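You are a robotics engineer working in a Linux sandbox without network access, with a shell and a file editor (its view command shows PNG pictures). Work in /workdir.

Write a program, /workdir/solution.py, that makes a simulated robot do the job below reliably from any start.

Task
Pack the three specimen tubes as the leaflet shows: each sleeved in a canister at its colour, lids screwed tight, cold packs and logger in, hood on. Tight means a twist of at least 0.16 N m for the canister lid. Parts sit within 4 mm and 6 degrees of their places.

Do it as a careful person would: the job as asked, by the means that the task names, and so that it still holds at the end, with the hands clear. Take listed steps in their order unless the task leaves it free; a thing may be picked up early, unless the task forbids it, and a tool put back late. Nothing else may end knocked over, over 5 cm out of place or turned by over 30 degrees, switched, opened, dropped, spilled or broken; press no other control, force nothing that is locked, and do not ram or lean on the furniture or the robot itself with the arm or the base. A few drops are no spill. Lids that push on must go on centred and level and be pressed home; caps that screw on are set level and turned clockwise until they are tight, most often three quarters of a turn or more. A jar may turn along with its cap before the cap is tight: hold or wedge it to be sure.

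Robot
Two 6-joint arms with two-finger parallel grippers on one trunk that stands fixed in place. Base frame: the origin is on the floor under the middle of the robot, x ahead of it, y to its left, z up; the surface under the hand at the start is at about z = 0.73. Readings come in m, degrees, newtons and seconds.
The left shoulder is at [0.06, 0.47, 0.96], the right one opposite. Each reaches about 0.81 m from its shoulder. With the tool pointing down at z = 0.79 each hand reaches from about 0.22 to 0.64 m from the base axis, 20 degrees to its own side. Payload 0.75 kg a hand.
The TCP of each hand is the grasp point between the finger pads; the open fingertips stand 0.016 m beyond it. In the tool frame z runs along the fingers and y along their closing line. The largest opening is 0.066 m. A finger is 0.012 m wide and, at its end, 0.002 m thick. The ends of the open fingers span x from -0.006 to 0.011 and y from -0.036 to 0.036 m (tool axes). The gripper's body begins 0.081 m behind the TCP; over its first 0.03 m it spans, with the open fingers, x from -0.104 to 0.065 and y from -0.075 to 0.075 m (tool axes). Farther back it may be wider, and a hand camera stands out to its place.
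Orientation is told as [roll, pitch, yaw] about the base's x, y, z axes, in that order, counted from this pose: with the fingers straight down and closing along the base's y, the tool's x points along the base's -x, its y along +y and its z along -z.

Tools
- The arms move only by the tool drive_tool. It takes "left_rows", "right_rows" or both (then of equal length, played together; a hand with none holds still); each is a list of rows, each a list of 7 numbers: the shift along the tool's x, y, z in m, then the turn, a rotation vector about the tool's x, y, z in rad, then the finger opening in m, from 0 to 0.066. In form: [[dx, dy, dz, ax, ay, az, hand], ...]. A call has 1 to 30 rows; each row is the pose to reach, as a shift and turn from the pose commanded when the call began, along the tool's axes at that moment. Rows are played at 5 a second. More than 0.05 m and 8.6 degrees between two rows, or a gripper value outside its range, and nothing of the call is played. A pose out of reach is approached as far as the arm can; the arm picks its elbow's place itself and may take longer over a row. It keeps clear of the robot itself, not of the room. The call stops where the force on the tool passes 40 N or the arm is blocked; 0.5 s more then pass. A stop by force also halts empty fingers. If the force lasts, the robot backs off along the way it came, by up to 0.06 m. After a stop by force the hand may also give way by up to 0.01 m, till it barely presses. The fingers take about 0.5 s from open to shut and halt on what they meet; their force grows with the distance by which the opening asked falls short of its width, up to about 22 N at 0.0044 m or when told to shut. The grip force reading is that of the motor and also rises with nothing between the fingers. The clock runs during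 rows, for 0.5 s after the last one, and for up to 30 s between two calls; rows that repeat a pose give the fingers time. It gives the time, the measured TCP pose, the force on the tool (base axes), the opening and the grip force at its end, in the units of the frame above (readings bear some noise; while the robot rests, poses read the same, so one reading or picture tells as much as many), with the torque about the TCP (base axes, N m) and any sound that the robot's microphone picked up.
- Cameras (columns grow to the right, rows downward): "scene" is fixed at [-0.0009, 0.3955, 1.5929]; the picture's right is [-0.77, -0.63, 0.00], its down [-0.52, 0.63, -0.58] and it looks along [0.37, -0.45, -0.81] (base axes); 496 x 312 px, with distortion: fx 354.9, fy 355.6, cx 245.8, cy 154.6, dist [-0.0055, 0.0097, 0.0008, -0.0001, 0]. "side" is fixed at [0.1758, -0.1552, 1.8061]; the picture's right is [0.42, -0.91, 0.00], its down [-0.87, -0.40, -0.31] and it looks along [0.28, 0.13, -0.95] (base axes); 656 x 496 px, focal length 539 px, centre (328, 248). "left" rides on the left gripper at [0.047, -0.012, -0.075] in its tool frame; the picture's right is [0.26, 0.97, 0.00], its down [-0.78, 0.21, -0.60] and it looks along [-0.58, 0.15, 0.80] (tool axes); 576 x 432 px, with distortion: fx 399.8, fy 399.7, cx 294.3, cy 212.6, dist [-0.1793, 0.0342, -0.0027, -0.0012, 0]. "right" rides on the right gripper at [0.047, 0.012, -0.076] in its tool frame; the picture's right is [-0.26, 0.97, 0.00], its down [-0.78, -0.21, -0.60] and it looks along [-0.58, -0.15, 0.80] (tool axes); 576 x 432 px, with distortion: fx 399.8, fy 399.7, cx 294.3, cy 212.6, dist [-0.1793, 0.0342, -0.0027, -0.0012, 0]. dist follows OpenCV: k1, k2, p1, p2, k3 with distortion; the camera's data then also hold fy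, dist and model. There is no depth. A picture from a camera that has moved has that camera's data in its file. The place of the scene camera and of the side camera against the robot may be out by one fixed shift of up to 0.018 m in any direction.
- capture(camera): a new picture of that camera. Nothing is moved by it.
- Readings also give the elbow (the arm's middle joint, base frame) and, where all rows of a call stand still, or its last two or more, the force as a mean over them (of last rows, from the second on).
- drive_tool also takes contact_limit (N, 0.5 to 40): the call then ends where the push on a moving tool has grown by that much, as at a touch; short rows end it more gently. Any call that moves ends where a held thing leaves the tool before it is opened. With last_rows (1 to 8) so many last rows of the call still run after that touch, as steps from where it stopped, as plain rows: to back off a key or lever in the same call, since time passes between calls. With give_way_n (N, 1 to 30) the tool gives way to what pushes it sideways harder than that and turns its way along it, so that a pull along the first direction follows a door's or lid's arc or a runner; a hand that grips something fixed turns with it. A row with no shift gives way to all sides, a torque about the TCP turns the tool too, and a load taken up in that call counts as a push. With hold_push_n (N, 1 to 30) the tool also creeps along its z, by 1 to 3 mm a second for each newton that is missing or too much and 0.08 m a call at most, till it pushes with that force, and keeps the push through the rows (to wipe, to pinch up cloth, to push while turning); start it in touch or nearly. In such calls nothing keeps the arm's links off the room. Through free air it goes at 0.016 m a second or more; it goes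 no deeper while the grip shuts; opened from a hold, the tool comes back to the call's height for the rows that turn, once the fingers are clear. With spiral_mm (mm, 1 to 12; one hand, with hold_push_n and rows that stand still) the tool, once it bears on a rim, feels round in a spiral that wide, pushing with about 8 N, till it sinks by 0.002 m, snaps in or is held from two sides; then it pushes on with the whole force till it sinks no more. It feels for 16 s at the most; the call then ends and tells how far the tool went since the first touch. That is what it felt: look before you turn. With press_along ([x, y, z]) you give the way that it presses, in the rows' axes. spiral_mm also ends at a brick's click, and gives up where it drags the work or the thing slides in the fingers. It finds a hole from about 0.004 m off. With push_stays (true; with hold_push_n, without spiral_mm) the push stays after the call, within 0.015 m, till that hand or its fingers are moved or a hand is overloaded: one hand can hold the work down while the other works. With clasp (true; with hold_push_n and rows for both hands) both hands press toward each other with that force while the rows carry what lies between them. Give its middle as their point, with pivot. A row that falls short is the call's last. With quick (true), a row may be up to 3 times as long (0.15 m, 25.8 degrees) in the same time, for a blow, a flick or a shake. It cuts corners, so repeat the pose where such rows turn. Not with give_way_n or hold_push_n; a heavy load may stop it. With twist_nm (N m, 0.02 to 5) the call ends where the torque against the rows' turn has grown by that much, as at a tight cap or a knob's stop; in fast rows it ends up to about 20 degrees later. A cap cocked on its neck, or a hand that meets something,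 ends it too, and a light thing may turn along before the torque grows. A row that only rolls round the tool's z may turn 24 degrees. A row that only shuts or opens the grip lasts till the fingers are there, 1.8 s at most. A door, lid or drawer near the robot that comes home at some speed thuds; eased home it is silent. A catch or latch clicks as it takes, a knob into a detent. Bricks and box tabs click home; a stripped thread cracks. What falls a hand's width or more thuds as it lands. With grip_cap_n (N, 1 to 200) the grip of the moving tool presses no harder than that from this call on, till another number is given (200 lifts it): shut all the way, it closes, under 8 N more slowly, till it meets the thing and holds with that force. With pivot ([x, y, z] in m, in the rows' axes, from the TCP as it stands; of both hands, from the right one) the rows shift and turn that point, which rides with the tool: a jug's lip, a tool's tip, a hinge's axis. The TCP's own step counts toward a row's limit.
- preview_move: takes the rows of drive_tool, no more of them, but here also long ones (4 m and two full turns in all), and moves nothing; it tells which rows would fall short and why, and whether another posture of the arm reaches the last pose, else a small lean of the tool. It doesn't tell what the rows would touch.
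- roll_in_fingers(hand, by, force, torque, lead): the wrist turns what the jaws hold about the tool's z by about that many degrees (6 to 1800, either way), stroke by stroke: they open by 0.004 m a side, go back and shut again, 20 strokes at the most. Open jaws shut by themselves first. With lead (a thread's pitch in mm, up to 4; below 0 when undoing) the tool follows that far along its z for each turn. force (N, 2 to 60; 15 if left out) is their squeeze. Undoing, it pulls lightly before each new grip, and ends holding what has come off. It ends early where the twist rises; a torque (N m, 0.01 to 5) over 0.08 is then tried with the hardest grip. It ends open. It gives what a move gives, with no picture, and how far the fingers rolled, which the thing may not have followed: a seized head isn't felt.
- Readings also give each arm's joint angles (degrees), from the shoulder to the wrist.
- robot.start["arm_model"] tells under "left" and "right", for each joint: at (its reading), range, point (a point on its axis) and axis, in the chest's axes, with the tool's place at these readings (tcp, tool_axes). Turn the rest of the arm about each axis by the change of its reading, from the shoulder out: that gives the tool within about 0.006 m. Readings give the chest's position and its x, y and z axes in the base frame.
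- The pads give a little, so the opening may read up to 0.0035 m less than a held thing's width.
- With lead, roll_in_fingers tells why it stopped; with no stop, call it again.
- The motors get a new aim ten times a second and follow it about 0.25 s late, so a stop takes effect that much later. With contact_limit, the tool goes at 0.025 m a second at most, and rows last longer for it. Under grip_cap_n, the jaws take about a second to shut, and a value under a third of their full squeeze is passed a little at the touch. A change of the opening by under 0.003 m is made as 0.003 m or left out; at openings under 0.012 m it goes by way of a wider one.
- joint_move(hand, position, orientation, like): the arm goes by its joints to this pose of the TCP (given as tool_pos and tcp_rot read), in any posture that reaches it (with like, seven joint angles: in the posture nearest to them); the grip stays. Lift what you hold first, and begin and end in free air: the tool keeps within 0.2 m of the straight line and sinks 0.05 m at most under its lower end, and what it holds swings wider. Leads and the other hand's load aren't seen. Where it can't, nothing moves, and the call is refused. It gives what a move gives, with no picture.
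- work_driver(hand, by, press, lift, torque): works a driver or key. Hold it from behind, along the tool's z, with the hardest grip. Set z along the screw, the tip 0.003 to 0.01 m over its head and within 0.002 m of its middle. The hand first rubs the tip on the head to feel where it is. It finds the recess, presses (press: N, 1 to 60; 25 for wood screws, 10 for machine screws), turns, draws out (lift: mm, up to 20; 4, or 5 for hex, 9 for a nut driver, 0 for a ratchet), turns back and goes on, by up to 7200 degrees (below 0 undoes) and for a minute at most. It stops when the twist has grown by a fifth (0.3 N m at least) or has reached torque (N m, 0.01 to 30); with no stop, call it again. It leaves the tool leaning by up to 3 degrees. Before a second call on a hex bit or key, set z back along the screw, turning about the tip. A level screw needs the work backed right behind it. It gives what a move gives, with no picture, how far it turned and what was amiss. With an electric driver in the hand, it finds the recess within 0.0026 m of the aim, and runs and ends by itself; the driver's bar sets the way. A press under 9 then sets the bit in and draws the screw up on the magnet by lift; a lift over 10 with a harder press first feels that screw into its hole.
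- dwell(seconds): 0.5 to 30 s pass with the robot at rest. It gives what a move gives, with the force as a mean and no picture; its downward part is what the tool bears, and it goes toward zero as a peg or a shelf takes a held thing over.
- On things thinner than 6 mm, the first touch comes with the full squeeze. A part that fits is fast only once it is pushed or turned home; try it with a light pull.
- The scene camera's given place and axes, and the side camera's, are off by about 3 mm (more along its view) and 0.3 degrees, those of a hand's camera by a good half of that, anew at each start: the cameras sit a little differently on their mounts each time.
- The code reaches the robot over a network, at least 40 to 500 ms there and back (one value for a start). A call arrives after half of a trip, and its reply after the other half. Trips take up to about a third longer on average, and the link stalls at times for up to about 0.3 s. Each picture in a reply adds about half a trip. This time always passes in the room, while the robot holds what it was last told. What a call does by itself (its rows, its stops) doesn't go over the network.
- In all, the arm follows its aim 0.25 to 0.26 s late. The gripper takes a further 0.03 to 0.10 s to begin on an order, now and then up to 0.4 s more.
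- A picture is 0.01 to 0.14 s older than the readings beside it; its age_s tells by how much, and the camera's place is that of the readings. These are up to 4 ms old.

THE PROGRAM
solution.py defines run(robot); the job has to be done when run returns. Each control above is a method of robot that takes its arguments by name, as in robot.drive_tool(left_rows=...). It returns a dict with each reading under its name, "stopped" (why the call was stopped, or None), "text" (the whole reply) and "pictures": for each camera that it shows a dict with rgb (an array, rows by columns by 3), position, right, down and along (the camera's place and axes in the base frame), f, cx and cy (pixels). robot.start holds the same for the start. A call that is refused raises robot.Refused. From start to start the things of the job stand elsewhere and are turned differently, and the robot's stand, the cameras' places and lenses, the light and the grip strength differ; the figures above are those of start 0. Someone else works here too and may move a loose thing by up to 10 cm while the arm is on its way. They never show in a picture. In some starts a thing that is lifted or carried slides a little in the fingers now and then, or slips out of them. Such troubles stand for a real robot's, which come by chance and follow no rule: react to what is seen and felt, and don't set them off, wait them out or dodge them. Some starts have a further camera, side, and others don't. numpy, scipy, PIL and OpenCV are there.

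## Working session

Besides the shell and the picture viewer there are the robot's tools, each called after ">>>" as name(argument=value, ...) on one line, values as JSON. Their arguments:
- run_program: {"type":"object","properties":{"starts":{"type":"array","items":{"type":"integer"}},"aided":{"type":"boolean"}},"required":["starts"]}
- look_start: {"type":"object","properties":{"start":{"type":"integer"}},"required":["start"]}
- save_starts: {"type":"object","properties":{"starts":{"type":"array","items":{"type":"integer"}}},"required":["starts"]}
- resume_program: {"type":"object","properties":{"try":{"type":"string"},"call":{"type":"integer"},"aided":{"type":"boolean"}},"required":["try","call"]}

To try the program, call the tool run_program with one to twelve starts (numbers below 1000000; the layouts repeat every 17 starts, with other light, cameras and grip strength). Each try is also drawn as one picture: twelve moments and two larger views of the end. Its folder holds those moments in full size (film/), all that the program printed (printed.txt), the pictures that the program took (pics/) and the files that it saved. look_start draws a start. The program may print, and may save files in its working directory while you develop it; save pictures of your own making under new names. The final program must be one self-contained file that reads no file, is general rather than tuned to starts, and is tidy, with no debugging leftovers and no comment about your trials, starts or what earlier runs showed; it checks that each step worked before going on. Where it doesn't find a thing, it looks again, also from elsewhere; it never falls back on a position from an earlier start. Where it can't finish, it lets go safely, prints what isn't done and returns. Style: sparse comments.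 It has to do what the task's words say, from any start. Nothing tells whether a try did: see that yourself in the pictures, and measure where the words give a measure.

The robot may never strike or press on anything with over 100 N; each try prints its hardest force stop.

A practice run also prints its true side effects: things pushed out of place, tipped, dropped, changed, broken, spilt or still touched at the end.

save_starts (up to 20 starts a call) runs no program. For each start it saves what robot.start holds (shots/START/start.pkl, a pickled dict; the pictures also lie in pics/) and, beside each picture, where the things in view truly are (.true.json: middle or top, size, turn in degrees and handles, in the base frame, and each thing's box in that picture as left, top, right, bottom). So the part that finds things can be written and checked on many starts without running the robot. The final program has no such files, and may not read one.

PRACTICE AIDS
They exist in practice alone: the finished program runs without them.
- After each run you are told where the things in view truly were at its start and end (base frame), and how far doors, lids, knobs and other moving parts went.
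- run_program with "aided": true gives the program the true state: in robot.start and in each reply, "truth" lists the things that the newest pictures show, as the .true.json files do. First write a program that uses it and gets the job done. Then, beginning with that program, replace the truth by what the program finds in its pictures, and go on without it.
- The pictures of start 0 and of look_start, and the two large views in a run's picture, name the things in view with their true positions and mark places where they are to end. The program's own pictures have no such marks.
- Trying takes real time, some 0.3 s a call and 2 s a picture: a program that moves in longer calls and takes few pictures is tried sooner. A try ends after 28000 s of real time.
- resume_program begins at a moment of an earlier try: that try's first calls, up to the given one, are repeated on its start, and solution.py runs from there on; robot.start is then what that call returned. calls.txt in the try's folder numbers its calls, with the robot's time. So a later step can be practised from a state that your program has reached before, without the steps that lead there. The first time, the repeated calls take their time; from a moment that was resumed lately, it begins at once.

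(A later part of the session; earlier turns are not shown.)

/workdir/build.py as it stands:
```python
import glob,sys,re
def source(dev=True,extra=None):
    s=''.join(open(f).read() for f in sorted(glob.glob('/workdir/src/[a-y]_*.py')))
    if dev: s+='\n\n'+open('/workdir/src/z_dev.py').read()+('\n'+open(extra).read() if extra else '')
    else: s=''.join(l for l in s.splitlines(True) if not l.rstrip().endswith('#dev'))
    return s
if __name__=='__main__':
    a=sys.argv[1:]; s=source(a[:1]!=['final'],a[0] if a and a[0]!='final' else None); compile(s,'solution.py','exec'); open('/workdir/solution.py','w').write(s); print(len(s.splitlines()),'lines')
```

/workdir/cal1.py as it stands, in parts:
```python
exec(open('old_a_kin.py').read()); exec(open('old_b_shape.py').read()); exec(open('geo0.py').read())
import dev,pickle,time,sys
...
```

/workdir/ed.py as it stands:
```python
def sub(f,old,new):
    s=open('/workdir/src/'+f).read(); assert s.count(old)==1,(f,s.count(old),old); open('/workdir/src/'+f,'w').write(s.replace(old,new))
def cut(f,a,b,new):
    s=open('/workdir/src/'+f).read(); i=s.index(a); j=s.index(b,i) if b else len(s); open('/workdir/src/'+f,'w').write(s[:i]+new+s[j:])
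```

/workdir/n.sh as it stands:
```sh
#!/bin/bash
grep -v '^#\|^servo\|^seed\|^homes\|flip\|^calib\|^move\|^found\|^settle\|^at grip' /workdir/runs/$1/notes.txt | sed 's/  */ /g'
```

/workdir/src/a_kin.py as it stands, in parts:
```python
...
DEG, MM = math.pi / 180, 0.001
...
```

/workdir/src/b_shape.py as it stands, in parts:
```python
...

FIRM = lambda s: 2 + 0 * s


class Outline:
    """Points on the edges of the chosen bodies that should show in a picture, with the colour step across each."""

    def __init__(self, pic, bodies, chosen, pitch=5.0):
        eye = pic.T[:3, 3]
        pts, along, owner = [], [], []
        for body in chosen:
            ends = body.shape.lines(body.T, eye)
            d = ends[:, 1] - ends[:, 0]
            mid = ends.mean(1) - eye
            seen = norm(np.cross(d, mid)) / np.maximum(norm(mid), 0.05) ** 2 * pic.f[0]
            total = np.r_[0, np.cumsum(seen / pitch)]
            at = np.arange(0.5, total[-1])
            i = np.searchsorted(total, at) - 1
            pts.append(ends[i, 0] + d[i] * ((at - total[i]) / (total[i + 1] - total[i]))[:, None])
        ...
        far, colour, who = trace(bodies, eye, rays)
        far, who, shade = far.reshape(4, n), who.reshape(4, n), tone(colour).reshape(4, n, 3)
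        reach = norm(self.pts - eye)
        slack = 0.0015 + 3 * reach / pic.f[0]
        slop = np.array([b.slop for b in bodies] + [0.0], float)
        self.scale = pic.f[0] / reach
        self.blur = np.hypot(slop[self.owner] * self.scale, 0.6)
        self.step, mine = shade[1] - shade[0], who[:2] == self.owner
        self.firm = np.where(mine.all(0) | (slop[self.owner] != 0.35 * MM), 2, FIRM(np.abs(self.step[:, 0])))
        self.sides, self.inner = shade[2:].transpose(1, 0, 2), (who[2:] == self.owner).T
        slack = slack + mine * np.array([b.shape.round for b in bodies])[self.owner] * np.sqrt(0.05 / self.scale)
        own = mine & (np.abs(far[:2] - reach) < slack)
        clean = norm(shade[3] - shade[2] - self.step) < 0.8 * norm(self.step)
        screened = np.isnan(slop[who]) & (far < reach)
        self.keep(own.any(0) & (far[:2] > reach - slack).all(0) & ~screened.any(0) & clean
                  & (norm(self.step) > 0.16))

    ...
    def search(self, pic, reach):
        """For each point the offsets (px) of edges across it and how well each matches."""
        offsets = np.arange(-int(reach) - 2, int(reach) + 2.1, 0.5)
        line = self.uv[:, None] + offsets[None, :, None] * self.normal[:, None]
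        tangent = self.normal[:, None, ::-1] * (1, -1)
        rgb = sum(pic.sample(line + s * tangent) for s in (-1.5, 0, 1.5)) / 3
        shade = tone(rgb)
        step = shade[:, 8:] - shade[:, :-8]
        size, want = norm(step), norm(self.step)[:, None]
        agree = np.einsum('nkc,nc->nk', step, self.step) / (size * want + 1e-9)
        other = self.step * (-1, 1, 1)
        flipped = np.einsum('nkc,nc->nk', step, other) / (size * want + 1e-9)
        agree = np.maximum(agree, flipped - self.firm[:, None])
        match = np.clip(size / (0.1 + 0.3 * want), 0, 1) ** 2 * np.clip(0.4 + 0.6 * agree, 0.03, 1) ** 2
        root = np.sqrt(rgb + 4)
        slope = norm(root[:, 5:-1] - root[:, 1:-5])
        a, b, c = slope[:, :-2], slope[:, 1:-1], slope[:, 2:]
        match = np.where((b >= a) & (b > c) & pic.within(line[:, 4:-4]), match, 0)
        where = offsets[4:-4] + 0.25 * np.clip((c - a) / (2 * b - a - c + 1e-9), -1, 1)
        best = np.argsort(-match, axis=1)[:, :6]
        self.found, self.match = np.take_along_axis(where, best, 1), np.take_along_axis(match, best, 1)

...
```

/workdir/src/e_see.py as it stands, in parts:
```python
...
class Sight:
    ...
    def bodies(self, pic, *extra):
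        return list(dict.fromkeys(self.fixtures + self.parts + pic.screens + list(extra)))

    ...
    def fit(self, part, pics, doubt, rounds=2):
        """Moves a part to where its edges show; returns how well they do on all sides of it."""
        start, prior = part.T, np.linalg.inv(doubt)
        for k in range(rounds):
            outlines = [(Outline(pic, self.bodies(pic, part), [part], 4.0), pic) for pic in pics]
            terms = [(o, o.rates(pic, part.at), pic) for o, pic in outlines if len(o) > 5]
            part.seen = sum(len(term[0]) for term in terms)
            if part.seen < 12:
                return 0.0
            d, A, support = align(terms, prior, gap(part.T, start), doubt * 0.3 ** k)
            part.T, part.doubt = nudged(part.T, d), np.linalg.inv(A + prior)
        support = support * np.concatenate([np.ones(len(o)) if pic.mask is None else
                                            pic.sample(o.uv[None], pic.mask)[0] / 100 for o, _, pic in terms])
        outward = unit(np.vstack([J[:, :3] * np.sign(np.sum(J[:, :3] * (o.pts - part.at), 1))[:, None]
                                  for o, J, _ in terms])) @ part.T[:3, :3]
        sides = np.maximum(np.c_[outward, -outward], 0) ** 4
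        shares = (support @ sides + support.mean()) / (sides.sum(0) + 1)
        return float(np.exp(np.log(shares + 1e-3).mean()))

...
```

```bash
cd /workdir && export OMP_NUM_THREADS=1 && python - <<'E'
from ed import *
sub('b_shape.py','''FIRM = lambda s: 2 + 0 * s


''','')
sub('b_shape.py','''    """Points on the edges of the chosen bodies that should show in a picture, with the colour step across each."""

    def __init__(self, pic, bodies, chosen, pitch=5.0):''','''    """Points on the edges of the chosen bodies that should show in a picture, with the colour step across each.

    If lenient, what lies behind the bodies may be lighter or darker than expected.
    """

    def __init__(self, pic, bodies, chosen, pitch=5.0, lenient=False):''')
sub('b_shape.py','''        self.firm = np.where(mine.all(0) | (slop[self.owner] != 0.35 * MM), 2, FIRM(np.abs(self.step[:, 0])))
''','''        self.flip_cost = np.where(~mine.all(0) & lenient, 0.25, 2)
''')
sub('b_shape.py','''        other = self.step * (-1, 1, 1)
        flipped = np.einsum('nkc,nc->nk', step, other) / (size * want + 1e-9)
        agree = np.maximum(agree, flipped - self.firm[:, None])
''','''        flipped = np.einsum('nkc,nc->nk', step, self.step * (-1, 1, 1)) / (size * want + 1e-9)
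        agree = np.maximum(agree, flipped - self.flip_cost[:, None])
''')
sub('e_see.py','''            outlines = [(Outline(pic, self.bodies(pic, part), [part], 4.0), pic) for pic in pics]''',
'''            outlines = [(Outline(pic, self.bodies(pic, part), [part], 4.0, part in self.parts), pic) for pic in pics]''')
E
python build.py && cat ev.py | head -40 && time python ev.py 007
```

```text
2380 lines
# all recorded fits again, from their own starts and with simulated slides:  ev.py 'glob' [kinds];  P=patch file
import build,dev,sys,glob,pickle,collections; exec(build.source()); exec(open('tlib.py').read())
if os.environ.get('P'): exec(os.environ['P'])
res=collections.defaultdict(list); ims=[]
for f in sorted(glob.glob('runs/%s*/fits.pkl'%sys.argv[1])):
    f=f[:-9]; C=pickle.load(open(f+'/fits.pkl','rb')); r=Replay(f); o=dev.off(int(f.split('start')[1])%17)+[.455,-.07,.73]
    for k,c in enumerate(C):
        if (len(sys.argv)>2 and not any(a in c['kind'] for a in sys.argv[2:])) or c['i']>BAD.get(f[5:],1e9) or not c['held']: continue
        t=true_of(r,c['i'],c['kind'],c['T'][:3,3],o)
        if not t: continue
        S,part,pics=fitcase(c); cen=np.array(t['centre'])-o
        T=min([c['T']]+c['starts'][:2],key=lambda T:abs(between(T[:3,2],EZ)/DEG-t['tilt'])); ref=pose(cen,T[:3,:3])
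        tool=min([b.T for p in pics for b in p.screens if len(b.shape.solids)>3],key=lambda T:norm(T[:3,3]-cen)); out=[]
        for slide in (0,8):
            part.T=belief=shifted(ref,vec(.5,-.5,slide)*MM) if slide else c['starts'][0]; m=held_fit(S,part,pics,tool,[belief])
            e=norm(part.at-cen)/MM; a=abs(between(part.T[:3,2],EZ)/DEG-t['tilt']); bad=e>3 or a>3.5
            out.append('%4.1f a%.0f m%.2f n%3d'%(e,a,m,part.seen)+('*' if bad else ' ')); res[len(pics),slide].append((bad,e,m))
        if '*' in out[0] and len(pics)>1 or os.environ.get('Z'): 
            part.T=ref; m=S.merit(part,pics,covariance(.7,1.5)); ims+=[zoom(S,part,p,'%s %d m%.2f'%(f[5:],k,m)) for p in pics]
        if os.environ.get('A') or '*' in ''.join(out) and os.environ.get('B'): print(f[5:],k,c['kind'][:3],len(pics),*out)
for k in sorted(res):
    a=np.array(res[k],float); g=a[:,0]==0; print(k,'n',len(a),'bad',int(a[:,0].sum()),'med e %.2f'%np.median(a[:,1]),'m good 10%%/50%% %.2f %.2f'%tuple(np.percentile(a[g,2],(10,50))),'m bad',np.sort(a[~g,2]).round(2)[::-1][:6])
if ims: sheet(ims[:12])
(1, 0) n 54 bad 3 med e 1.63 m good 10%/50% 0.38 0.56 m bad [0.62 0.56 0.47]
(1, 8) n 54 bad 14 med e 1.70 m good 10%/50% 0.41 0.57 m bad [0.68 0.65 0.56 0.52 0.52 0.48]
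(2, 0) n 55 bad 0 med e 1.01 m good 10%/50% 0.42 0.56 m bad []
(2, 8) n 55 bad 1 med e 1.12 m good 10%/50% 0.42 0.58 m bad [0.51]
real	1m0.055s
user	0m58.875s
sys	0m0.611s
```

>>> run_program(starts=[0,1,4,7,10,13], aided=true)

```text
start 0: the program ran to its end; ended at 1802 s after 674 calls; force stops 0; side effects: none; picture: runs/009_start0/film.png
truly, at the start (base frame, m): square canister middle [0.405, 0.3, 0.771], turned -90.0 degrees; absorbent sleeve middle [0.468, 0.313, 0.776], turned -30.0 degrees; red capped specimen tube middle [0.56, 0.22, 0.786], turned -90.0 degrees; square canister middle [0.405, 0.22, 0.771], turned -90.0 degrees; absorbent sleeve middle [0.506, 0.216, 0.776], turned 169.0 degrees; yellow capped specimen tube middle [0.56, 0.14, 0.786], turned -90.0 degrees; square canister middle [0.41, 0.106, 0.771], turned 117.0 degrees; absorbent sleeve middle [0.508, 0.145, 0.776], turned -124.0 degrees; green capped specimen tube middle [0.56, 0.3, 0.786], turned -90.0 degrees; slim cold pack middle [0.302, -0.413, 0.775], turned -90.0 degrees; slim cold pack middle [0.302, -0.297, 0.775], turned -90.0 degrees; slim cold pack middle [0.358, -0.413, 0.775], turned -90.0 degrees; slim cold pack middle [0.358, -0.297, 0.775], turned -90.0 degrees; temperature logger middle [0.3, -0.13, 0.776], turned -90.0 degrees; shipper hood middle [0.495, -0.365, 0.801], turned -90.0 degrees; canister lid middle [0.32, 0.3, 0.763], turned -90.0 degrees
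truly, at the end (base frame, m): square canister middle [0.454, 0.008, 0.787], turned -89.0 degrees; absorbent sleeve middle [0.455, 0.008, 0.796], turned -44.0 degrees; red capped specimen tube middle [0.455, 0.009, 0.808], turned -118.0 degrees; square canister middle [0.455, -0.07, 0.787], turned 90.0 degrees; absorbent sleeve middle [0.456, -0.07, 0.796], turned 169.0 degrees; yellow capped specimen tube middle [0.457, -0.069, 0.808], turned -104.0 degrees; square canister middle [0.454, -0.148, 0.787], turned 90.0 degrees; absorbent sleeve middle [0.455, -0.149, 0.796], turned 174.0 degrees; green capped specimen tube middle [0.454, -0.149, 0.808], turned 150.0 degrees; slim cold pack middle [0.398, -0.132, 0.787], turned -91.0 degrees; slim cold pack middle [0.397, -0.007, 0.787], turned -90.0 degrees; slim cold pack middle [0.511, -0.007, 0.787], turned -90.0 degrees; slim cold pack middle [0.512, -0.132, 0.787], turned -90.0 degrees; temperature logger middle [0.397, -0.069, 0.788], turned -89.0 degrees; shipper hood middle [0.493, -0.366, 0.801], turned -90.0 degrees; canister lid middle [0.454, 0.008, 0.832], turned -149.0 degrees
Stopped (missed the hood). Not done: hood on.
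cpu 163 setbacks 8

start 1: the program ran to its end; ended at 1489 s after 548 calls; force stops 0; side effects: none; picture: runs/009_start1/film.png
truly, at the start (base frame, m): square canister middle [0.5, 0.329, 0.767], turned 108.0 degrees; absorbent sleeve middle [0.535, 0.25, 0.776], turned -90.0 degrees; red capped specimen tube middle [0.61, 0.17, 0.786], turned -90.0 degrees; square canister middle [0.455, 0.17, 0.771], turned -90.0 degrees; absorbent sleeve middle [0.553, 0.168, 0.776], turned 4.0 degrees; yellow capped specimen tube middle [0.61, 0.09, 0.786], turned -90.0 degrees; square canister middle [0.464, 0.087, 0.771], turned 100.0 degrees; absorbent sleeve middle [0.552, 0.057, 0.776], turned -161.0 degrees; green capped specimen tube middle [0.61, 0.25, 0.786], turned -90.0 degrees; slim cold pack middle [0.27, -0.537, 0.739], turned -92.0 degrees; slim cold pack middle [0.352, -0.347, 0.775], turned -90.0 degrees; slim cold pack middle [0.408, -0.463, 0.775], turned -90.0 degrees; slim cold pack middle [0.408, -0.347, 0.775], turned -90.0 degrees; temperature logger middle [0.35, -0.18, 0.776], turned -90.0 degrees; shipper hood middle [0.545, -0.415, 0.801], turned -90.0 degrees; canister lid middle [0.403, 0.325, 0.76], turned -33.0 degrees
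truly, at the end (base frame, m): square canister middle [0.505, -0.041, 0.787], turned 90.0 degrees; absorbent sleeve middle [0.505, -0.041, 0.796], turned -75.0 degrees; red capped specimen tube middle [0.505, -0.041, 0.808], turned -105.0 degrees; square canister middle [0.506, -0.119, 0.787], turned 91.0 degrees; absorbent sleeve middle [0.506, -0.119, 0.796], turned -70.0 degrees; yellow capped specimen tube middle [0.506, -0.12, 0.808], turned -146.0 degrees; square canister middle [0.506, -0.198, 0.787], turned 0.0 degrees; absorbent sleeve middle [0.505, -0.198, 0.796], turned 125.0 degrees; green capped specimen tube middle [0.505, -0.198, 0.808], turned -131.0 degrees; slim cold pack middle [0.27, -0.537, 0.739], turned -92.0 degrees; slim cold pack middle [0.352, -0.347, 0.775], turned -90.0 degrees; slim cold pack middle [0.408, -0.463, 0.775], turned -90.0 degrees; slim cold pack middle [0.408, -0.347, 0.775], turned -90.0 degrees; temperature logger middle [0.35, -0.18, 0.776], turned -90.0 degrees; shipper hood middle [0.545, -0.415, 0.801], turned -90.0 degrees; canister lid middle [0.505, -0.041, 0.832], turned 134.0 degrees
Stopped (out of the right arm's reach). Not done: cold packs in, logger in, hood on.
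cpu 192 setbacks 8

start 4: the program ran to its end; ended at 332 s after 113 calls; force stops 0; side effects: none; picture: runs/009_start4/film.png
truly, at the start (base frame, m): square canister middle [0.455, 0.3, 0.771], turned -90.0 degrees; absorbent sleeve middle [0.497, 0.405, 0.747], turned -1.0 degrees; red capped specimen tube middle [0.61, 0.22, 0.786], turned -90.0 degrees; square canister middle [0.48, 0.238, 0.771], turned -95.0 degrees; absorbent sleeve middle [0.549, 0.218, 0.776], turned -36.0 degrees; yellow capped specimen tube middle [0.61, 0.14, 0.786], turned -90.0 degrees; square canister middle [0.47, 0.108, 0.771], turned -111.0 degrees; absorbent sleeve middle [0.545, 0.137, 0.776], turned -74.0 degrees; green capped specimen tube middle [0.61, 0.3, 0.786], turned -90.0 degrees; slim cold pack middle [0.352, -0.413, 0.775], turned -90.0 degrees; slim cold pack middle [0.352, -0.297, 0.775], turned -90.0 degrees; slim cold pack middle [0.408, -0.413, 0.775], turned -90.0 degrees; slim cold pack middle [0.408, -0.297, 0.775], turned -90.0 degrees; temperature logger middle [0.35, -0.13, 0.776], turned -90.0 degrees; shipper hood middle [0.545, -0.365, 0.801], turned -90.0 degrees; canister lid middle [0.314, 0.308, 0.763], turned -45.0 degrees
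truly, at the end (base frame, m): square canister middle [0.455, 0.3, 0.771], turned -90.0 degrees; absorbent sleeve middle [0.497, 0.405, 0.747], turned -1.0 degrees; red capped specimen tube middle [0.61, 0.22, 0.786], turned -90.0 degrees; square canister middle [0.346, 0.0, 0.771], turned -91.0 degrees; absorbent sleeve middle [0.549, 0.218, 0.776], turned -36.0 degrees; yellow capped specimen tube middle [0.61, 0.14, 0.786], turned -90.0 degrees; square canister middle [0.505, -0.149, 0.787], turned 180.0 degrees; absorbent sleeve middle [0.545, 0.137, 0.776], turned -74.0 degrees; green capped specimen tube middle [0.61, 0.3, 0.786], turned -90.0 degrees; slim cold pack middle [0.352, -0.413, 0.775], turned -90.0 degrees; slim cold pack middle [0.352, -0.297, 0.775], turned -90.0 degrees; slim cold pack middle [0.408, -0.413, 0.775], turned -90.0 degrees; slim cold pack middle [0.408, -0.297, 0.775], turned -90.0 degrees; temperature logger middle [0.35, -0.13, 0.776], turned -90.0 degrees; shipper hood middle [0.545, -0.365, 0.801], turned -90.0 degrees; canister lid middle [0.314, 0.308, 0.763], turned -45.0 degrees
Stopped (no free way for the left arm). Not done: canisters in the pockets, sleeves in the canisters, tubes in the sleeves, lids screwed tight, cold packs in, logger in, hood on.
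cpu 107 setbacks 8

start 7: the program ran to its end; ended at 1635 s after 647 calls; force stops 0; side effects: none; picture: runs/009_start7/film.png
truly, at the start (base frame, m): square canister middle [0.467, 0.438, 0.771], turned 22.0 degrees; absorbent sleeve middle [0.547, 0.405, 0.776], turned -118.0 degrees; red capped specimen tube middle [0.61, 0.32, 0.786], turned -90.0 degrees; square canister middle [0.455, 0.32, 0.771], turned -90.0 degrees; absorbent sleeve middle [0.519, 0.314, 0.776], turned -83.0 degrees; yellow capped specimen tube middle [0.61, 0.24, 0.786], turned -90.0 degrees; square canister middle [0.474, 0.215, 0.771], turned -112.0 degrees; absorbent sleeve middle [0.562, 0.221, 0.776], turned 147.0 degrees; green capped specimen tube middle [0.61, 0.4, 0.786], turned -90.0 degrees; slim cold pack middle [0.379, -0.384, 0.771], turned 6.0 degrees; slim cold pack middle [0.312, -0.24, 0.771], turned -89.0 degrees; slim cold pack middle [0.408, -0.313, 0.775], turned -90.0 degrees; slim cold pack middle [0.408, -0.197, 0.775], turned -90.0 degrees; temperature logger middle [0.35, -0.03, 0.776], turned -90.0 degrees; shipper hood middle [0.545, -0.265, 0.801], turned -90.0 degrees; canister lid middle [0.323, 0.391, 0.763], turned -161.0 degrees
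truly, at the end (base frame, m): square canister middle [0.505, 0.107, 0.787], turned -88.0 degrees; absorbent sleeve middle [0.505, 0.106, 0.796], turned -146.0 degrees; red capped specimen tube middle [0.505, 0.106, 0.808], turned -118.0 degrees; square canister middle [0.505, 0.03, 0.787], turned -180.0 degrees; absorbent sleeve middle [0.504, 0.031, 0.796], turned -93.0 degrees; yellow capped specimen tube middle [0.504, 0.031, 0.808], turned -102.0 degrees; square canister middle [0.504, -0.05, 0.787], turned 90.0 degrees; absorbent sleeve middle [0.505, -0.049, 0.796], turned 89.0 degrees; green capped specimen tube middle [0.506, -0.049, 0.808], turned -105.0 degrees; slim cold pack middle [0.447, -0.035, 0.787], turned 90.0 degrees; slim cold pack middle [0.562, -0.034, 0.787], turned 90.0 degrees; slim cold pack middle [0.562, 0.091, 0.787], turned 90.0 degrees; slim cold pack middle [0.447, 0.093, 0.787], turned 90.0 degrees; temperature logger middle [0.448, 0.029, 0.788], turned -90.0 degrees; shipper hood middle [0.539, -0.265, 0.801], turned -90.0 degrees; canister lid middle [0.505, 0.107, 0.832], turned -143.0 degrees
Stopped (missed the hood). Not done: hood on.
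cpu 187 setbacks 8

start 10: the program ran to its end; ended at 1942 s after 693 calls; force stops 0; side effects: none; picture: runs/009_start10/film.png
truly, at the start (base frame, m): square canister middle [0.461, 0.37, 0.771], turned 142.0 degrees; absorbent sleeve middle [0.535, 0.35, 0.776], turned -90.0 degrees; red capped specimen tube middle [0.61, 0.27, 0.786], turned -90.0 degrees; square canister middle [0.438, 0.287, 0.771], turned -112.0 degrees; absorbent sleeve middle [0.535, 0.27, 0.776], turned -90.0 degrees; yellow capped specimen tube middle [0.61, 0.19, 0.786], turned -90.0 degrees; square canister middle [0.455, 0.19, 0.771], turned -90.0 degrees; absorbent sleeve middle [0.552, 0.215, 0.776], turned -121.0 degrees; green capped specimen tube middle [0.61, 0.35, 0.786], turned -90.0 degrees; slim cold pack middle [0.321, -0.424, 0.771], turned 126.0 degrees; slim cold pack middle [0.316, -0.252, 0.771], turned -79.0 degrees; slim cold pack middle [0.408, -0.363, 0.775], turned -90.0 degrees; slim cold pack middle [0.408, -0.247, 0.775], turned -90.0 degrees; temperature logger middle [0.35, -0.08, 0.776], turned -90.0 degrees; shipper hood middle [0.545, -0.315, 0.801], turned -90.0 degrees; canister lid middle [0.348, 0.359, 0.763], turned 56.0 degrees
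truly, at the end (base frame, m): square canister middle [0.505, 0.059, 0.787], turned -178.0 degrees; absorbent sleeve middle [0.506, 0.059, 0.796], turned -116.0 degrees; red capped specimen tube middle [0.506, 0.059, 0.808], turned -119.0 degrees; square canister middle [0.505, -0.019, 0.787], turned -89.0 degrees; absorbent sleeve middle [0.505, -0.019, 0.796], turned -94.0 degrees; yellow capped specimen tube middle [0.504, -0.019, 0.808], turned -103.0 degrees; square canister middle [0.505, -0.097, 0.787], turned 91.0 degrees; absorbent sleeve middle [0.506, -0.097, 0.796], turned 152.0 degrees; green capped specimen tube middle [0.505, -0.098, 0.808], turned -61.0 degrees; slim cold pack middle [0.448, -0.082, 0.787], turned -90.0 degrees; slim cold pack middle [0.561, -0.083, 0.787], turned 90.0 degrees; slim cold pack middle [0.448, 0.044, 0.787], turned -91.0 degrees; slim cold pack middle [0.562, 0.043, 0.787], turned 90.0 degrees; temperature logger middle [0.448, -0.019, 0.788], turned -90.0 degrees; shipper hood middle [0.542, -0.314, 0.801], turned -90.0 degrees; canister lid middle [0.505, 0.059, 0.832], turned 72.0 degrees
Stopped (missed the hood). Not done: hood on.
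cpu 181 setbacks 8

start 13: the program ran to its end; ended at 2025 s after 704 calls; force stops 0; side effects: none; picture: runs/009_start13/film.png
truly, at the start (base frame, m): square canister middle [0.455, 0.3, 0.771], turned -90.0 degrees; absorbent sleeve middle [0.549, 0.284, 0.776], turned -170.0 degrees; red capped specimen tube middle [0.61, 0.22, 0.786], turned -90.0 degrees; square canister middle [0.462, 0.21, 0.771], turned -43.0 degrees; absorbent sleeve middle [0.535, 0.22, 0.776], turned -90.0 degrees; yellow capped specimen tube middle [0.61, 0.14, 0.786], turned -90.0 degrees; square canister middle [0.455, 0.14, 0.771], turned -90.0 degrees; absorbent sleeve middle [0.54, 0.115, 0.776], turned -160.0 degrees; green capped specimen tube middle [0.61, 0.3, 0.786], turned -90.0 degrees; slim cold pack middle [0.352, -0.413, 0.775], turned -90.0 degrees; slim cold pack middle [0.352, -0.297, 0.775], turned -90.0 degrees; slim cold pack middle [0.408, -0.413, 0.775], turned -90.0 degrees; slim cold pack middle [0.408, -0.297, 0.775], turned -90.0 degrees; temperature logger middle [0.35, -0.13, 0.776], turned -90.0 degrees; shipper hood middle [0.545, -0.365, 0.801], turned -90.0 degrees; canister lid middle [0.353, 0.3, 0.763], turned 159.0 degrees
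truly, at the end (base frame, m): square canister middle [0.505, 0.009, 0.787], turned -90.0 degrees; absorbent sleeve middle [0.505, 0.009, 0.796], turned 178.0 degrees; red capped specimen tube middle [0.504, 0.008, 0.808], turned -104.0 degrees; square canister middle [0.504, -0.07, 0.787], turned -179.0 degrees; absorbent sleeve middle [0.504, -0.069, 0.796], turned -92.0 degrees; yellow capped specimen tube middle [0.505, -0.069, 0.808], turned -76.0 degrees; square canister middle [0.504, -0.147, 0.787], turned -180.0 degrees; absorbent sleeve middle [0.504, -0.147, 0.796], turned -172.0 degrees; green capped specimen tube middle [0.505, -0.147, 0.808], turned -59.0 degrees; slim cold pack middle [0.561, -0.133, 0.787], turned 90.0 degrees; slim cold pack middle [0.562, -0.007, 0.787], turned 89.0 degrees; slim cold pack middle [0.447, -0.007, 0.787], turned -90.0 degrees; slim cold pack middle [0.447, -0.131, 0.787], turned -90.0 degrees; temperature logger middle [0.448, -0.069, 0.788], turned -90.0 degrees; shipper hood middle [0.541, -0.365, 0.801], turned -90.0 degrees; canister lid middle [0.505, 0.009, 0.832], turned -170.0 degrees
Stopped (missed the hood). Not done: hood on.
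cpu 208 setbacks 8
```

```bash
cd /workdir; ./n.sh 009_start0 | awk '/STEP tubes/,0' | cut -c1-170 | head -150
```

```text
STEP tubes in the sleeves
plan green tube 3.7 goal
pick green tube left 0.78 72 [-0.5 0. 0.8 -0.3 -0. -0.1] (104.3 369.7 56.8 | yaw -89.9 tilt 0.3) tilt 49
grasp green tube 17.0
measure green tube 1 0.46 106 [-0.3 -1.6 0.1 0.8 -0.3 -0.1] (103.5 368.2 101.9 | yaw -90.1 tilt 0.5)
plan green tube 2.6 held goal
put green tube left 2 (-1.4 -77.2 82.0 | yaw 150.0 tilt 0.0) rise 4 tilt 48
 inside (-1.6 -76.8 64.9 | yaw -60.0 tilt 0.5)
measure green tube 2 0.61 172 [ 1.4 -1.6 -0.9 0.6 0.2 0. ] (-0.5 -79.6 164.1 | yaw 150.2 tilt 0.4)
 down to 57 miss [-0.15 0.32 -0.37] [ 1.2 -0.7 -0.9] None
 down to 4 miss [ 1.08 -0.03 0.03] [ 0.9 -1.7 -1.4] None
left green tube 0.76 110 [-0.8 -0.3 -0.2 0.2 -0.8 -0. ]
plan yellow tube 1.6 goal
pick yellow tube left 0.73 80 [-1.4 1.2 0.7 0. 0.2 0.1] (103.7 211.1 56.6 | yaw -89.9 tilt 0.2) tilt 35
grasp yellow tube 17.0
measure yellow tube 1 0.67 107 [-0.4 0.2 0.2 -0.2 -0.8 -0.1] (102.7 210.4 99.6 | yaw -90.1 tilt 0.5)
plan yellow tube 1.0 held goal
put yellow tube left 2 (0.5 -0.5 86.0 | yaw -105.0 tilt 0.0) rise 8 tilt 34
 inside (0.4 -0.7 65.2 | yaw -0.1 tilt 0.6)
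measure yellow tube 2 0.53 165 [ 0.8 -0.7 -0.1 -0.5 -0.7 -0.1] (1.6 -2.2 166.0 | yaw -105.2 tilt 1.3)
 down to 57 miss [ 1.52 0.83 -3.03] [-1.2 0.8 -1.4] None
 down to 8 miss [ 0.59 -0.68 0.18] [-2.3 3.3 -0.8] None
left yellow tube 0.73 93 [-0.5 0.8 -0.2 -0.2 -0.3 0.1]
plan red tube 1.1 goal
pick red tube left 0.78 86 [-1.2 1.3 0.6 0.2 0.4 -0.2] (103.8 291.2 56.6 | yaw -90.0 tilt 0.5) tilt 21
grasp red tube 17.0
measure red tube 1 0.68 114 [-0.4 0. 2. -0.2 -0.7 -0. ] (104.0 291.0 101.8 | yaw -89.9 tilt 0.3)
plan red tube 0.8 held goal
put red tube left 2 (0.9 79.6 86.0 | yaw -120.0 tilt 0.0) rise 8 tilt 20
 inside (0.8 79.2 65.2 | yaw -14.9 tilt 0.8)
measure red tube 2 0.61 180 [ 1. -1.1 -1.4 0.2 0. -0. ] (1.3 78.8 162.2 | yaw -119.9 tilt 0.3)
 down to 57 miss [-0.32 0.49 -0.71] [-1.1 2.3 -0.6] None
 down to 8 miss [-0.28 -1.96 0.36] [-1.7 1.9 -0.7] None
left red tube 0.74 97 [ 0.1 0.9 -0.5 -0.4 0.5 -0. ]
STEP lids screwed tight
plan lid 0.0 goal
pick lid right 0.76 116 [ 0.6 0.7 -1. -0.6 0.6 0.2] (-150.7 114.4 32.1 | yaw 0.1 tilt 0.9) tilt 0
grasp lid 51.0
measure lid 1 0.61 205 [ 0.8 -0.1 -0.1 -0. 0.5 0. ] (-150.2 114.6 53.8 | yaw 0.2 tilt 1.2)
plan lid 0.0 held goal
put lid right 2 (-0.9 -77.4 106.8 | yaw -15.0 tilt 0.0) rise 0 tilt 1
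 inside (-1.2 -77.2 55.8 | yaw 0.5 tilt 1.0)
measure lid 2 0.55 269 [-0.4 -0.4 0.6 -0.7 0.3 -0.1] (-1.0 -77.7 163.8 | yaw -15.0 tilt 0.8)
 down to 0 miss [-1.32 -0.05 -0.7 ] [1.2 0.4 2.3] None
left lid 0.6 195 [ 0.8 -0.6 0.4 -1.5 0.7 0.1]
stroke right tilt 0 149 50.8 [ 3.6 -3.8 -1.4] [-0.28 0.19 0.04] 
stroke right tilt 0 299 50.8 [ 3.4 -3.9 -1.2] [-0.19 0.18 0.06] 
stroke right tilt 0 449 50.8 [ 2.6 -3.6 -1. ] [-0.26 0.23 0.09] 
stroke right tilt 0 598 51.0 [ 4.5 -3.9 -1.7] [-0.21 0.12 0.04] 
stroke right tilt 0 726 51.0 [ 5.1 -4.4 -0.7] [-0.16 0.12 -0.22] stopped in row 5 (right hand): the torque grew by the amount
lid (0.3 -78.3 100.6 | yaw -15.1 tilt 1.2)
stroke right tilt 0 4 51.0 [0.1 1.5 0. ] [-0.11 0.15 -0.02] stopped in row 3 (right hand): the torque grew by the amount
lid (0.3 -77.5 100.2 | yaw -15.0 tilt 1.2)
plan lid 1.8 goal
pick lid left 0.71 121 [ 0.1 0.6 -0.4 0.3 0.5 -0.6] (-166.2 301.6 32.7 | yaw 1.4 tilt 0.5) tilt 42
grasp lid 50.3
measure lid 1 0.73 161 [ 0.2 0.1 -0.7 1. 0.3 0. ] (-167.1 302.6 52.8 | yaw 1.4 tilt 1.4)
plan lid 1.3 held goal
put lid left 2 (-0.8 -0.0 106.8 | yaw 135.0 tilt 0.0) rise 0 tilt 41
 inside (-1.0 -0.3 55.8 | yaw 179.9 tilt 0.8)
measure lid 2 0.68 219 [-0. 0.2 0.1 1.7 -1.4 -0.3] (-1.6 -0.2 168.3 | yaw 134.3 tilt 2.0)
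 down to 0 miss [-1.26 0.3 -6.12] [ 2.2 -2.6 -0.4] None
 inside (-1.0 0.1 55.8 | yaw 179.9 tilt 0.9)
measure lid 2 0.7 222 [ 0.1 0. 0.5 1.4 -0.3 -0.3] (-3.4 1.0 157.1 | yaw 134.5 tilt 1.8)
 down to 0 miss [-0.51 0.88 -8.18] [-0.3 0.3 2.7] None
 down to 0 miss [-0.05 -0.59 -1.51] [-3.4 3.3 -0.8] None
left lid 0.67 224 [ 0.4 0.5 0.6 0.6 -1. -0.1]
stroke right tilt 0 149 50.8 [ 3.3 -3.2 -1.3] [-0.26 0.27 0.07] 
stroke right tilt 0 299 50.8 [ 4. -3.1 -1.2] [-0.33 0.21 0.05] 
stroke right tilt 0 448 50.8 [ 3.4 -1.9 -1.3] [-0.22 0.08 0.07] 
stroke right tilt 0 597 50.8 [ 2.7 -1.4 -2. ] [-0.27 0.03 0.05] 
stroke right tilt 0 740 49.5 [ 3.5 -3.3 -3.2] [-0.18 0.09 0. ] stopped in row 8 (right hand): the torque grew by the amount
lid (0.2 0.4 100.3 | yaw 134.9 tilt 1.0)
stroke right tilt 0 3 51.0 [-0.6 2. -0.4] [-0.03 0.14 -0.3 ] stopped in row 3 (right hand): the torque grew by the amount
lid (0.5 0.7 100.5 | yaw 134.9 tilt 1.1)
plan lid 0.4 goal
pick lid left 0.62 128 [-0.1 -0.2 -0.4 0.2 -0.2 0.2] (-135.9 370.0 32.6 | yaw 0.6 tilt 0.3) tilt 14
grasp lid 49.5
measure lid 1 0.56 205 [ 1.2 0. -0.1 0.5 0.3 -0. ] (-136.3 370.3 52.4 | yaw 0.2 tilt 0.9)
plan lid 0.1 held goal
put lid left 2 (1.3 79.2 106.8 | yaw -60.0 tilt 0.0) rise 0 tilt 14
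 inside (1.6 79.4 55.1 | yaw 89.0 tilt 1.8)
measure lid 2 0.59 280 [0. 0.1 0.5 0.1 1.6 0.4] (0.3 78.4 164.4 | yaw -59.5 tilt 1.8)
 down to 0 miss [ 0.71 0.96 -0.92] [ 3.6 -4.7 2.9] None
left lid 0.73 226 [-0.6 -1.7 0.5 1.4 1.2 0.2]
stroke left tilt 21 120 49.8 [ 0.4 -0.4 -0.9] [ 0.01 0.22 -0.02] 
stroke left tilt 21 239 50.0 [-0.7 0.1 -0.3] [0.07 0.24 0.04] 
stroke left tilt 21 359 50.0 [ 1.6 0.1 -0.9] [0.08 0.24 0.04] 
stroke left tilt 21 478 50.0 [ 0.6 -0.6 -1. ] [-0.09 0.13 0.08] 
stroke left tilt 21 598 50.3 [ 0.8 -0.8 -0.7] [ 0.01 -0.02 0.02] 
stroke left tilt 21 716 50.3 [ 1.1 -0.3 -2.2] [0.12 0.25 0.25] 
stroke left tilt 21 719 50.8 [0. 0.8 2.5] [-0.14 -0.08 -0.08] stopped in row 3 (left hand): the torque grew by the amount 
lid (0.9 77.7 100.7 | yaw -59.8 tilt 2.0)
stroke left tilt 21 5 51.0 [1.5 1. 3.4] [-0.14 -0.1 -0.14] stopped in row 3 (left hand): the torque grew by the amount 
lid (-0.3 78.2 101.2 | yaw -59.8 tilt 1.9)
STEP cold packs in
plan cold pack 5.9 goal
pick cold pack right 0.73 61 [ 0.7 0.8 0.5 0.3 -0. 1.1] (-95.5 -342.9 45.5 | yaw -89.6 tilt 0.3) tilt 28
grasp cold pack 17.5
measure cold pack 1 0.26 81 [ 0.3 -0.2 1.2 -0.3 -0.4 -0.3] (-97.4 -344.0 73.2 | yaw -89.9 tilt 0.4)
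plan cold pack 2.9 held goal
put cold pack right 2 (57.0 63.0 69.0 | yaw -90.0 tilt 0.0) rise 12 tilt 28
measure cold pack 2 0.47 139 [ 0.6 -0.9 0.8 -0.8 -1.4 -0.3] (58.5 61.3 108.0 | yaw -90.6 tilt 1.8)
 down to 22 miss [ 0.72 -0.54 -0.25] [-5.1 -3.2 -2.2] None
 down to 12 miss [ 0.64 -0.19 4.47] [12.1 8.3 -2.8] None
left cold pack 0.7 88 [-0.3 0.1 -0.1 -0.8 -0.3 0.3]
plan cold pack 3.0 goal
pick cold pack right 0.5 81 [ 0.3 -0.3 -0. -0. 0.2 0.1] (-152.3 -227.5 45.0 | yaw -90.2 tilt 0.2) tilt 14
grasp cold pack 17.5
measure cold pack 1 0.37 96 [-0.6 -3. -3.1 -2.6 -1. 0. ] (-155.8 -231.2 69.7 | yaw -90.1 tilt 2.6)
plan cold pack 2.1 held goal
put cold pack right 2 (-57.0 63.0 77.0 | yaw -90.0 tilt 0.0) rise 20 tilt 14
measure cold pack 2 0.61 184 [ 0.7 -0.4 1.3 -0.4 -1.3 0.3] (-55.5 62.9 108.8 | yaw -89.8 tilt 1.4)
 down to 22 miss [ 0.62 0.22 -0.4 ] [-1.6 -1.3 -1.3] None
 down to 20 miss [0.32 0.28 0.93] [-1.4 -1.8 -2.7] None
left cold pack 0.66 165 [ 0.2 -0.6 0.3 0.1 -0.4 0. ]
plan cold pack 3.3 goal
pick cold pack right 0.59 62 [ 0.9 -0.1 0.2 0. 0. 0. ] (-96.0 -227.6 45.2 | yaw -89.6 tilt 0.1) tilt 0
grasp cold pack 17.5
measure cold pack 1 0.54 78 [-1. 0.1 1. -2.6 0. 1.6] (-97.8 -228.6 73.6 | yaw -87.9 tilt 2.7)
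plan cold pack 2.5 held goal
put cold pack right 2 (57.0 -63.0 69.0 | yaw -90.0 tilt 0.0) rise 12 tilt 3
measure cold pack 2 0.55 128 [-0.2 0.1 0.5 0.5 0.3 0.4] (58.2 -63.5 107.2 | yaw -89.8 tilt 0.6)
 down to 22 miss [-0.13 -1.87 -8.17] [-4.8 -3.9 5.3] None
measure cold pack 2 0.53 98 [ 0.8 -0.7 -0. 0.1 0.6 -2.2] (58.4 -64.6 107.4 | yaw -92.4 tilt 0.6)
 down to 22 miss [-0.52 0.41 -0.71] [ 6. 3.7 -0.7] None
 down to 12 miss [0.2 0.85 1.27] [ 5.2 3.2 -1.4] None
left cold pack 0.59 83 [ 0.9 0.5 -1.2 -0.2 1. -0. ]
plan cold pack 2.6 goal
pick cold pack right 0.74 56 [ 0. 0.2 0.2 0.1 -0. 1.2] (-152.2 -343.5 45.2 | yaw -89.1 tilt 0.1) tilt 7
grasp cold pack 17.5
measure cold pack 1 0.67 42 [-0.4 0.2 -0.4 0.2 0. -0.1] (-154.2 -343.7 72.1 | yaw -89.2 tilt 0.4)
plan cold pack 2.0 held goal
put cold pack right 2 (-57.0 -63.0 77.0 | yaw -90.0 tilt 0.0) rise 20 tilt 7
measure cold pack 2 0.7 131 [ 1.1 -0.4 1.2 -0.5 -1.4 0.5] (-55.3 -63.7 108.5 | yaw -89.5 tilt 1.4)
 down to 22 miss [-0.81 -0.7 -0.7 ] [ 0. 1.3 -1.1] None
 down to 20 miss [-1.07 -0.65 -0.59] [ 0.4 -0.8 -1.4] None
left cold pack 0.71 139 [ 0.4 0.1 0.4 0. -0.6 -0.2]
STEP logger in
plan logger 2.3 goal
pick logger right 0.63 107 [ 0.1 -0.5 0.2 0.1 0.1 1.8] (-155.0 -60.2 46.2 | yaw -90.5 tilt 0.1) tilt 0
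grasp logger 25.0
measure logger 1 0.68 178 [ 0.1 0.4 1.4 0.9 -0.8 0.1] (-155.4 -61.7 75.1 | yaw -90.3 tilt 1.1)
plan logger 2.3 held goal
put logger right 2 (-57.0 0.0 78.0 | yaw -90.0 tilt 0.0) rise 20 tilt 1
measure logger 2 0.65 196 [ 0.6 -0.4 -0.9 0.1 0.1 -0.4] (-55.7 -0.3 107.6 | yaw -90.2 tilt 0.1)
 down to 22 miss [-0.23 -0.13 -0.71] [-0.1 -0.9 -0.9] None
 down to 20 miss [0.54 0.38 0.62] [ 1.3 2. -1. ] None
left logger 0.55 99 [-0.8 0.2 -0.6 0.3 0.4 0. ]
STEP hood on
```

View /workdir/runs/009_start0/film.png

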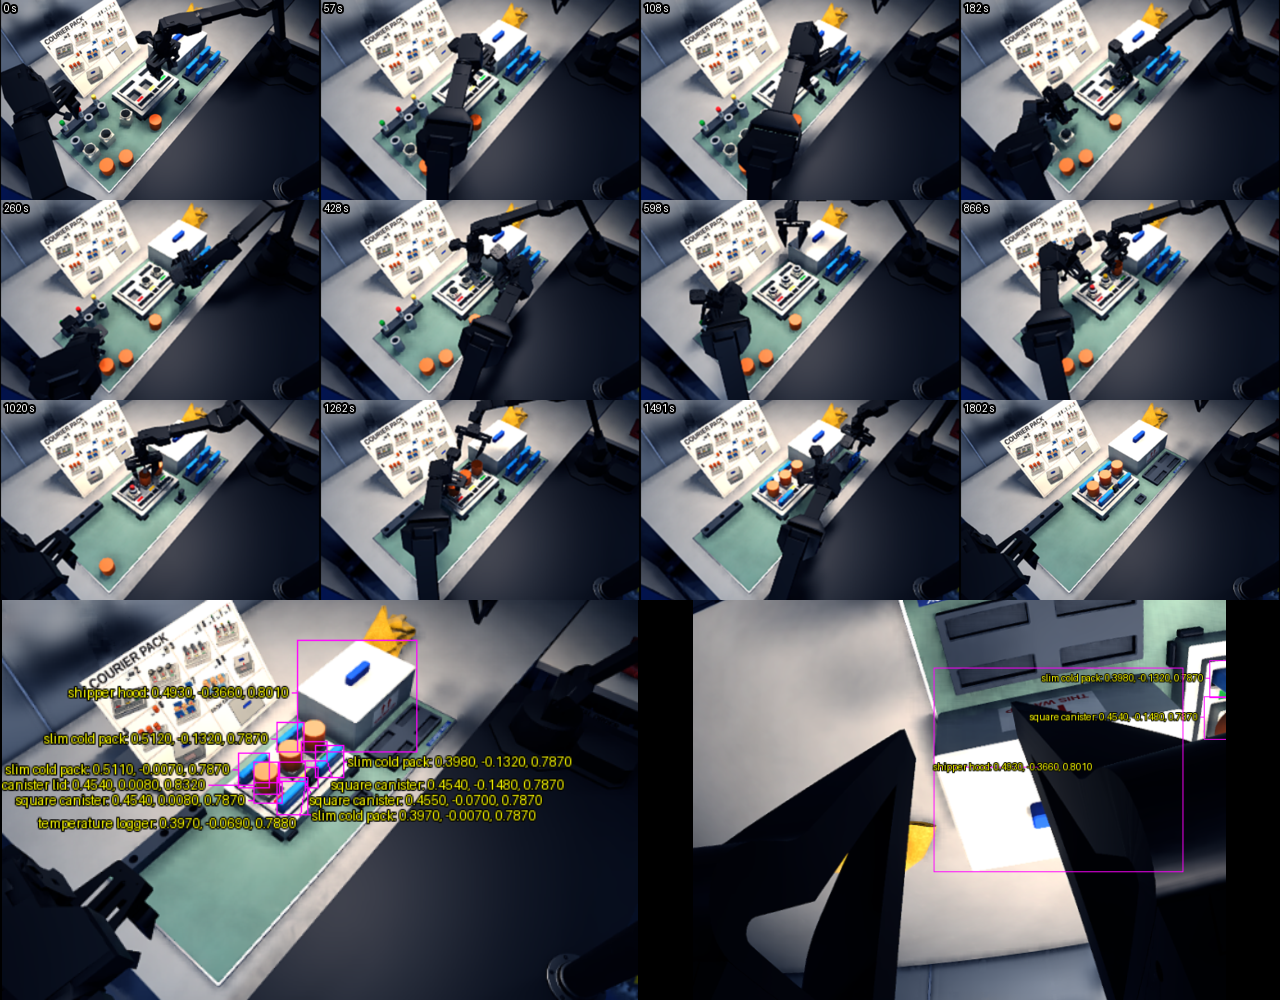

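```bash
cd /workdir && for s in 0 7 13; do ./n.sh 009_start$s | awk '/STEP hood/,0' | cut -c1-170 | head -16; done; echo; ./n.sh 009_start4 | cut -c1-170 | tail -32; echo; ./n.sh 009_start1 | awk '/STEP cold/,0' | cut -c1-170 | head -40
```

```text
STEP hood on
plan hood 0.4 goal
pick hood right 0.67 180 [-0.3 -2.1 0.8 1. 0.4 0.2] (40.9 -296.9 71.8 | yaw 90.4 tilt 1.0) tilt 12
grasp hood 19.5
lose hood (40.9 -296.9 71.8 | yaw 90.4 tilt 1.0)
SETBACK missed the hood
below hood [np.float64(0.51)]
plan hood 0.7 goal
pick hood right 0.72 167 [ 0.5 -3.3 0. 0.7 -0.1 -0.1] (40.0 -297.5 72.0 | yaw 90.1 tilt 1.2) tilt 21
grasp hood 19.5
lose hood (40.0 -297.5 72.0 | yaw 90.1 tilt 1.2)
SETBACK missed the hood
below hood [np.float64(0.54)]
plan hood 1.0 goal
pick hood right 0.56 185 [ 0.5 -2.3 0.2 0.3 0. 0.2] (39.4 -296.7 72.0 | yaw 90.4 tilt 0.9) tilt 13
grasp hood 19.5
STEP hood on
plan hood 2.6 goal
pick hood right 0.72 165 [ 1. -1.4 0.1 1. -0.1 0.3] (41.3 -296.2 71.1 | yaw 90.3 tilt 1.0) tilt 48
grasp hood 19.3
lose hood (41.3 -296.2 71.1 | yaw 90.3 tilt 1.0)
SETBACK missed the hood
below hood [np.float64(0.53)]
plan hood 2.7 goal
pick hood right 0.6 198 [-0.5 0.6 -1. -0.1 -0.4 0. ] (40.0 -293.8 70.5 | yaw 89.9 tilt 0.5) tilt 48
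grasp hood 19.3
lose hood (40.0 -293.8 70.5 | yaw 89.9 tilt 0.5)
SETBACK missed the hood
below hood [np.float64(0.51)]
plan hood 3.1 goal
pick hood right 0.73 159 [ 1. -2.2 -0.5 1. -0.4 0.4] (40.4 -296.6 71.0 | yaw 90.3 tilt 1.0) tilt 48
grasp hood 19.3
STEP hood on
plan hood 0.9 goal
pick hood right 0.69 174 [ 0.2 -2.5 0.7 1. 0.1 -0.1] (41.2 -297.0 71.7 | yaw 90.3 tilt 1.2) tilt 24
grasp hood 19.4
lose hood (41.2 -297.0 71.7 | yaw 90.3 tilt 1.2)
SETBACK missed the hood
below hood [np.float64(0.52)]
plan hood 1.4 goal
pick hood right 0.65 185 [ 1. -1.4 0.3 0.4 0.1 -0.1] (41.1 -296.0 72.0 | yaw 90.2 tilt 0.9) tilt 24
grasp hood 19.4
lose hood (41.1 -296.0 72.0 | yaw 90.2 tilt 0.9)
SETBACK missed the hood
below hood [np.float64(0.54)]
plan hood 1.5 goal
pick hood right 0.7 178 [ 1.4 -1.5 0.2 0.6 -0.2 0. ] (42.1 -296.2 72.0 | yaw 90.2 tilt 0.8) tilt 36
grasp hood 19.4

pick canister right 0.62 209 [ 0.2 0.9 -0.6 -0.2 -0. 0.7] (-35.3 178.5 40.4 | yaw 68.4 tilt 0.3) tilt 42
grasp canister 45.0
measure canister 1 0.37 270 [ 0. 1.2 0.4 -1.8 1.9 -0.4] (-34.3 178.6 59.5 | yaw 67.8 tilt 2.9)
plan canister 1.4 held goal
put canister right 2 (0.0 -78.0 61.0 | yaw 0.0 tilt 0.0) rise 4 tilt 42
measure canister 2 0.59 340 [0.8 0.7 0.2 1.3 1.6 0.4] (1.1 -76.9 106.1 | yaw 0.5 tilt 1.9)
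 down to 22 miss [ 0.37 -0.82 0.27] [ 1.5 1.2 -1.5] None
 down to 4 miss [-0.21 0.15 -1.03] [ 0. 0.2 -0.6] None
left canister 0.71 213 [-0.1 -0.3 -1. 0.6 1.1 0.3]
plan canister 4.0 spot
pick canister left 0.69 255 [-0.1 0.5 0.3 0.7 -0.1 0.5] (-25.3 308.5 41.3 | yaw -4.5 tilt 0.7) tilt 0
grasp canister 45.0
measure canister 1 0.6 450 [-0.3 -1.3 0.1 -0.8 -0. -0.1] (-25.7 307.5 60.1 | yaw -4.5 tilt 0.4)
plan canister 3.5 held spot
put canister left 1 (-160.0 70.0 41.0 | yaw 0.0 tilt 0.0) rise 0 tilt 1
measure canister 1 0.46 446 [ 0.2 0.5 0.2 -0.6 -0.2 0.5] (-159.2 71.3 56.2 | yaw 0.6 tilt 0.6)
 down to 0 miss [-0.9 0.93 -0.46] [ 0.4 -1.1 -1.3] None
SETBACK left hand out of reach, approached as far as the arm can: row 2 (row 2: the arm would meet the other arm; short by 0.005 m and 0.0 degrees)
plan canister 1.0 goal
SETBACK no free way for the left arm
plan canister 1.6 goal
SETBACK no free way for the left arm
plan canister 2.0 goal
SETBACK no free way for the left arm
plan canister 2.1 goal
SETBACK no free way for the left arm
plan canister 2.3 goal
SETBACK no free way for the left arm
plan canister 2.4 goal
SETBACK no free way for the left arm
plan canister 2.6 goal
SETBACK no free way for the left arm

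STEP cold packs in
plan cold pack 13.1 meet
pick cold pack right 0.72 189 [0.9 0.9 1.2 0.1 0.2 0.4] (-234.2 -416.0 10.3 | yaw -92.2 tilt 89.7) tilt 14
SETBACK right hand out of reach, approached as far as the arm can: row 15 (row 15: the arm would meet the robot's body; short by 0.004 m and 1.0 degrees)
plan cold pack 13.1 meet
pick cold pack right 0.68 198 [-0.9 -1.7 -0. 0.1 0.4 0.1] (-235.1 -417.7 10.3 | yaw -92.1 tilt 89.3) tilt 14
SETBACK right hand out of reach, approached as far as the arm can: row 19 (row 19: the arm would meet the robot's body; short by 0.005 m and 1.0 degrees)
plan cold pack 13.3 meet
pick cold pack right 0.61 196 [-0. -0.2 -0.1 -0.2 0.1 0.1] (-235.1 -417.9 10.1 | yaw -92.0 tilt 89.2) tilt 1
SETBACK right hand out of reach, approached as far as the arm can: row 21 (row 21: the arm would meet the robot's body; short by 0.006 m and 0.0 degrees)
plan cold pack 13.4 meet
pick cold pack right 0.64 181 [ 0.8 2.2 0.2 -0.1 -0.1 -0.2] (-234.3 -415.7 10.4 | yaw -92.2 tilt 89.4) tilt 1
SETBACK right hand out of reach, approached as far as the arm can: row 19 (row 19: the arm would meet the robot's body; short by 0.003 m and 0.0 degrees)
plan cold pack 14.1 meet
pick cold pack right 0.68 199 [-0.9 -2.1 0. 0.2 0.4 0.1] (-235.2 -417.9 10.4 | yaw -92.1 tilt 89.0) tilt 14
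SETBACK right hand out of reach, approached as far as the arm can: row 19 (row 19: the arm would meet the robot's body; short by 0.004 m and 0.0 degrees)
plan cold pack 13.8 meet
pick cold pack right 0.73 158 [ 0.2 0.2 -0.2 0.8 0.1 0.3] (-235.0 -417.7 10.2 | yaw -91.8 tilt 88.9) tilt 14
SETBACK out of the right arm's reach
plan cold pack 14.1 meet
pick cold pack right 0.73 183 [ 0.5 1.7 0.2 -0.4 -0. -0.6] (-234.6 -416.0 10.4 | yaw -92.3 tilt 88.9) tilt 15
SETBACK right hand out of reach, approached as far as the arm can: row 17 (row 17: the arm would meet the robot's body; short by 0.003 m and 1.0 degrees)
plan cold pack 14.3 meet
pick cold pack right 0.65 149 [-0. -0.9 -0.4 -0.4 -0. 0. ] (-234.6 -416.9 10.0 | yaw -92.3 tilt 89.0) tilt 14
SETBACK out of the right arm's reach
```

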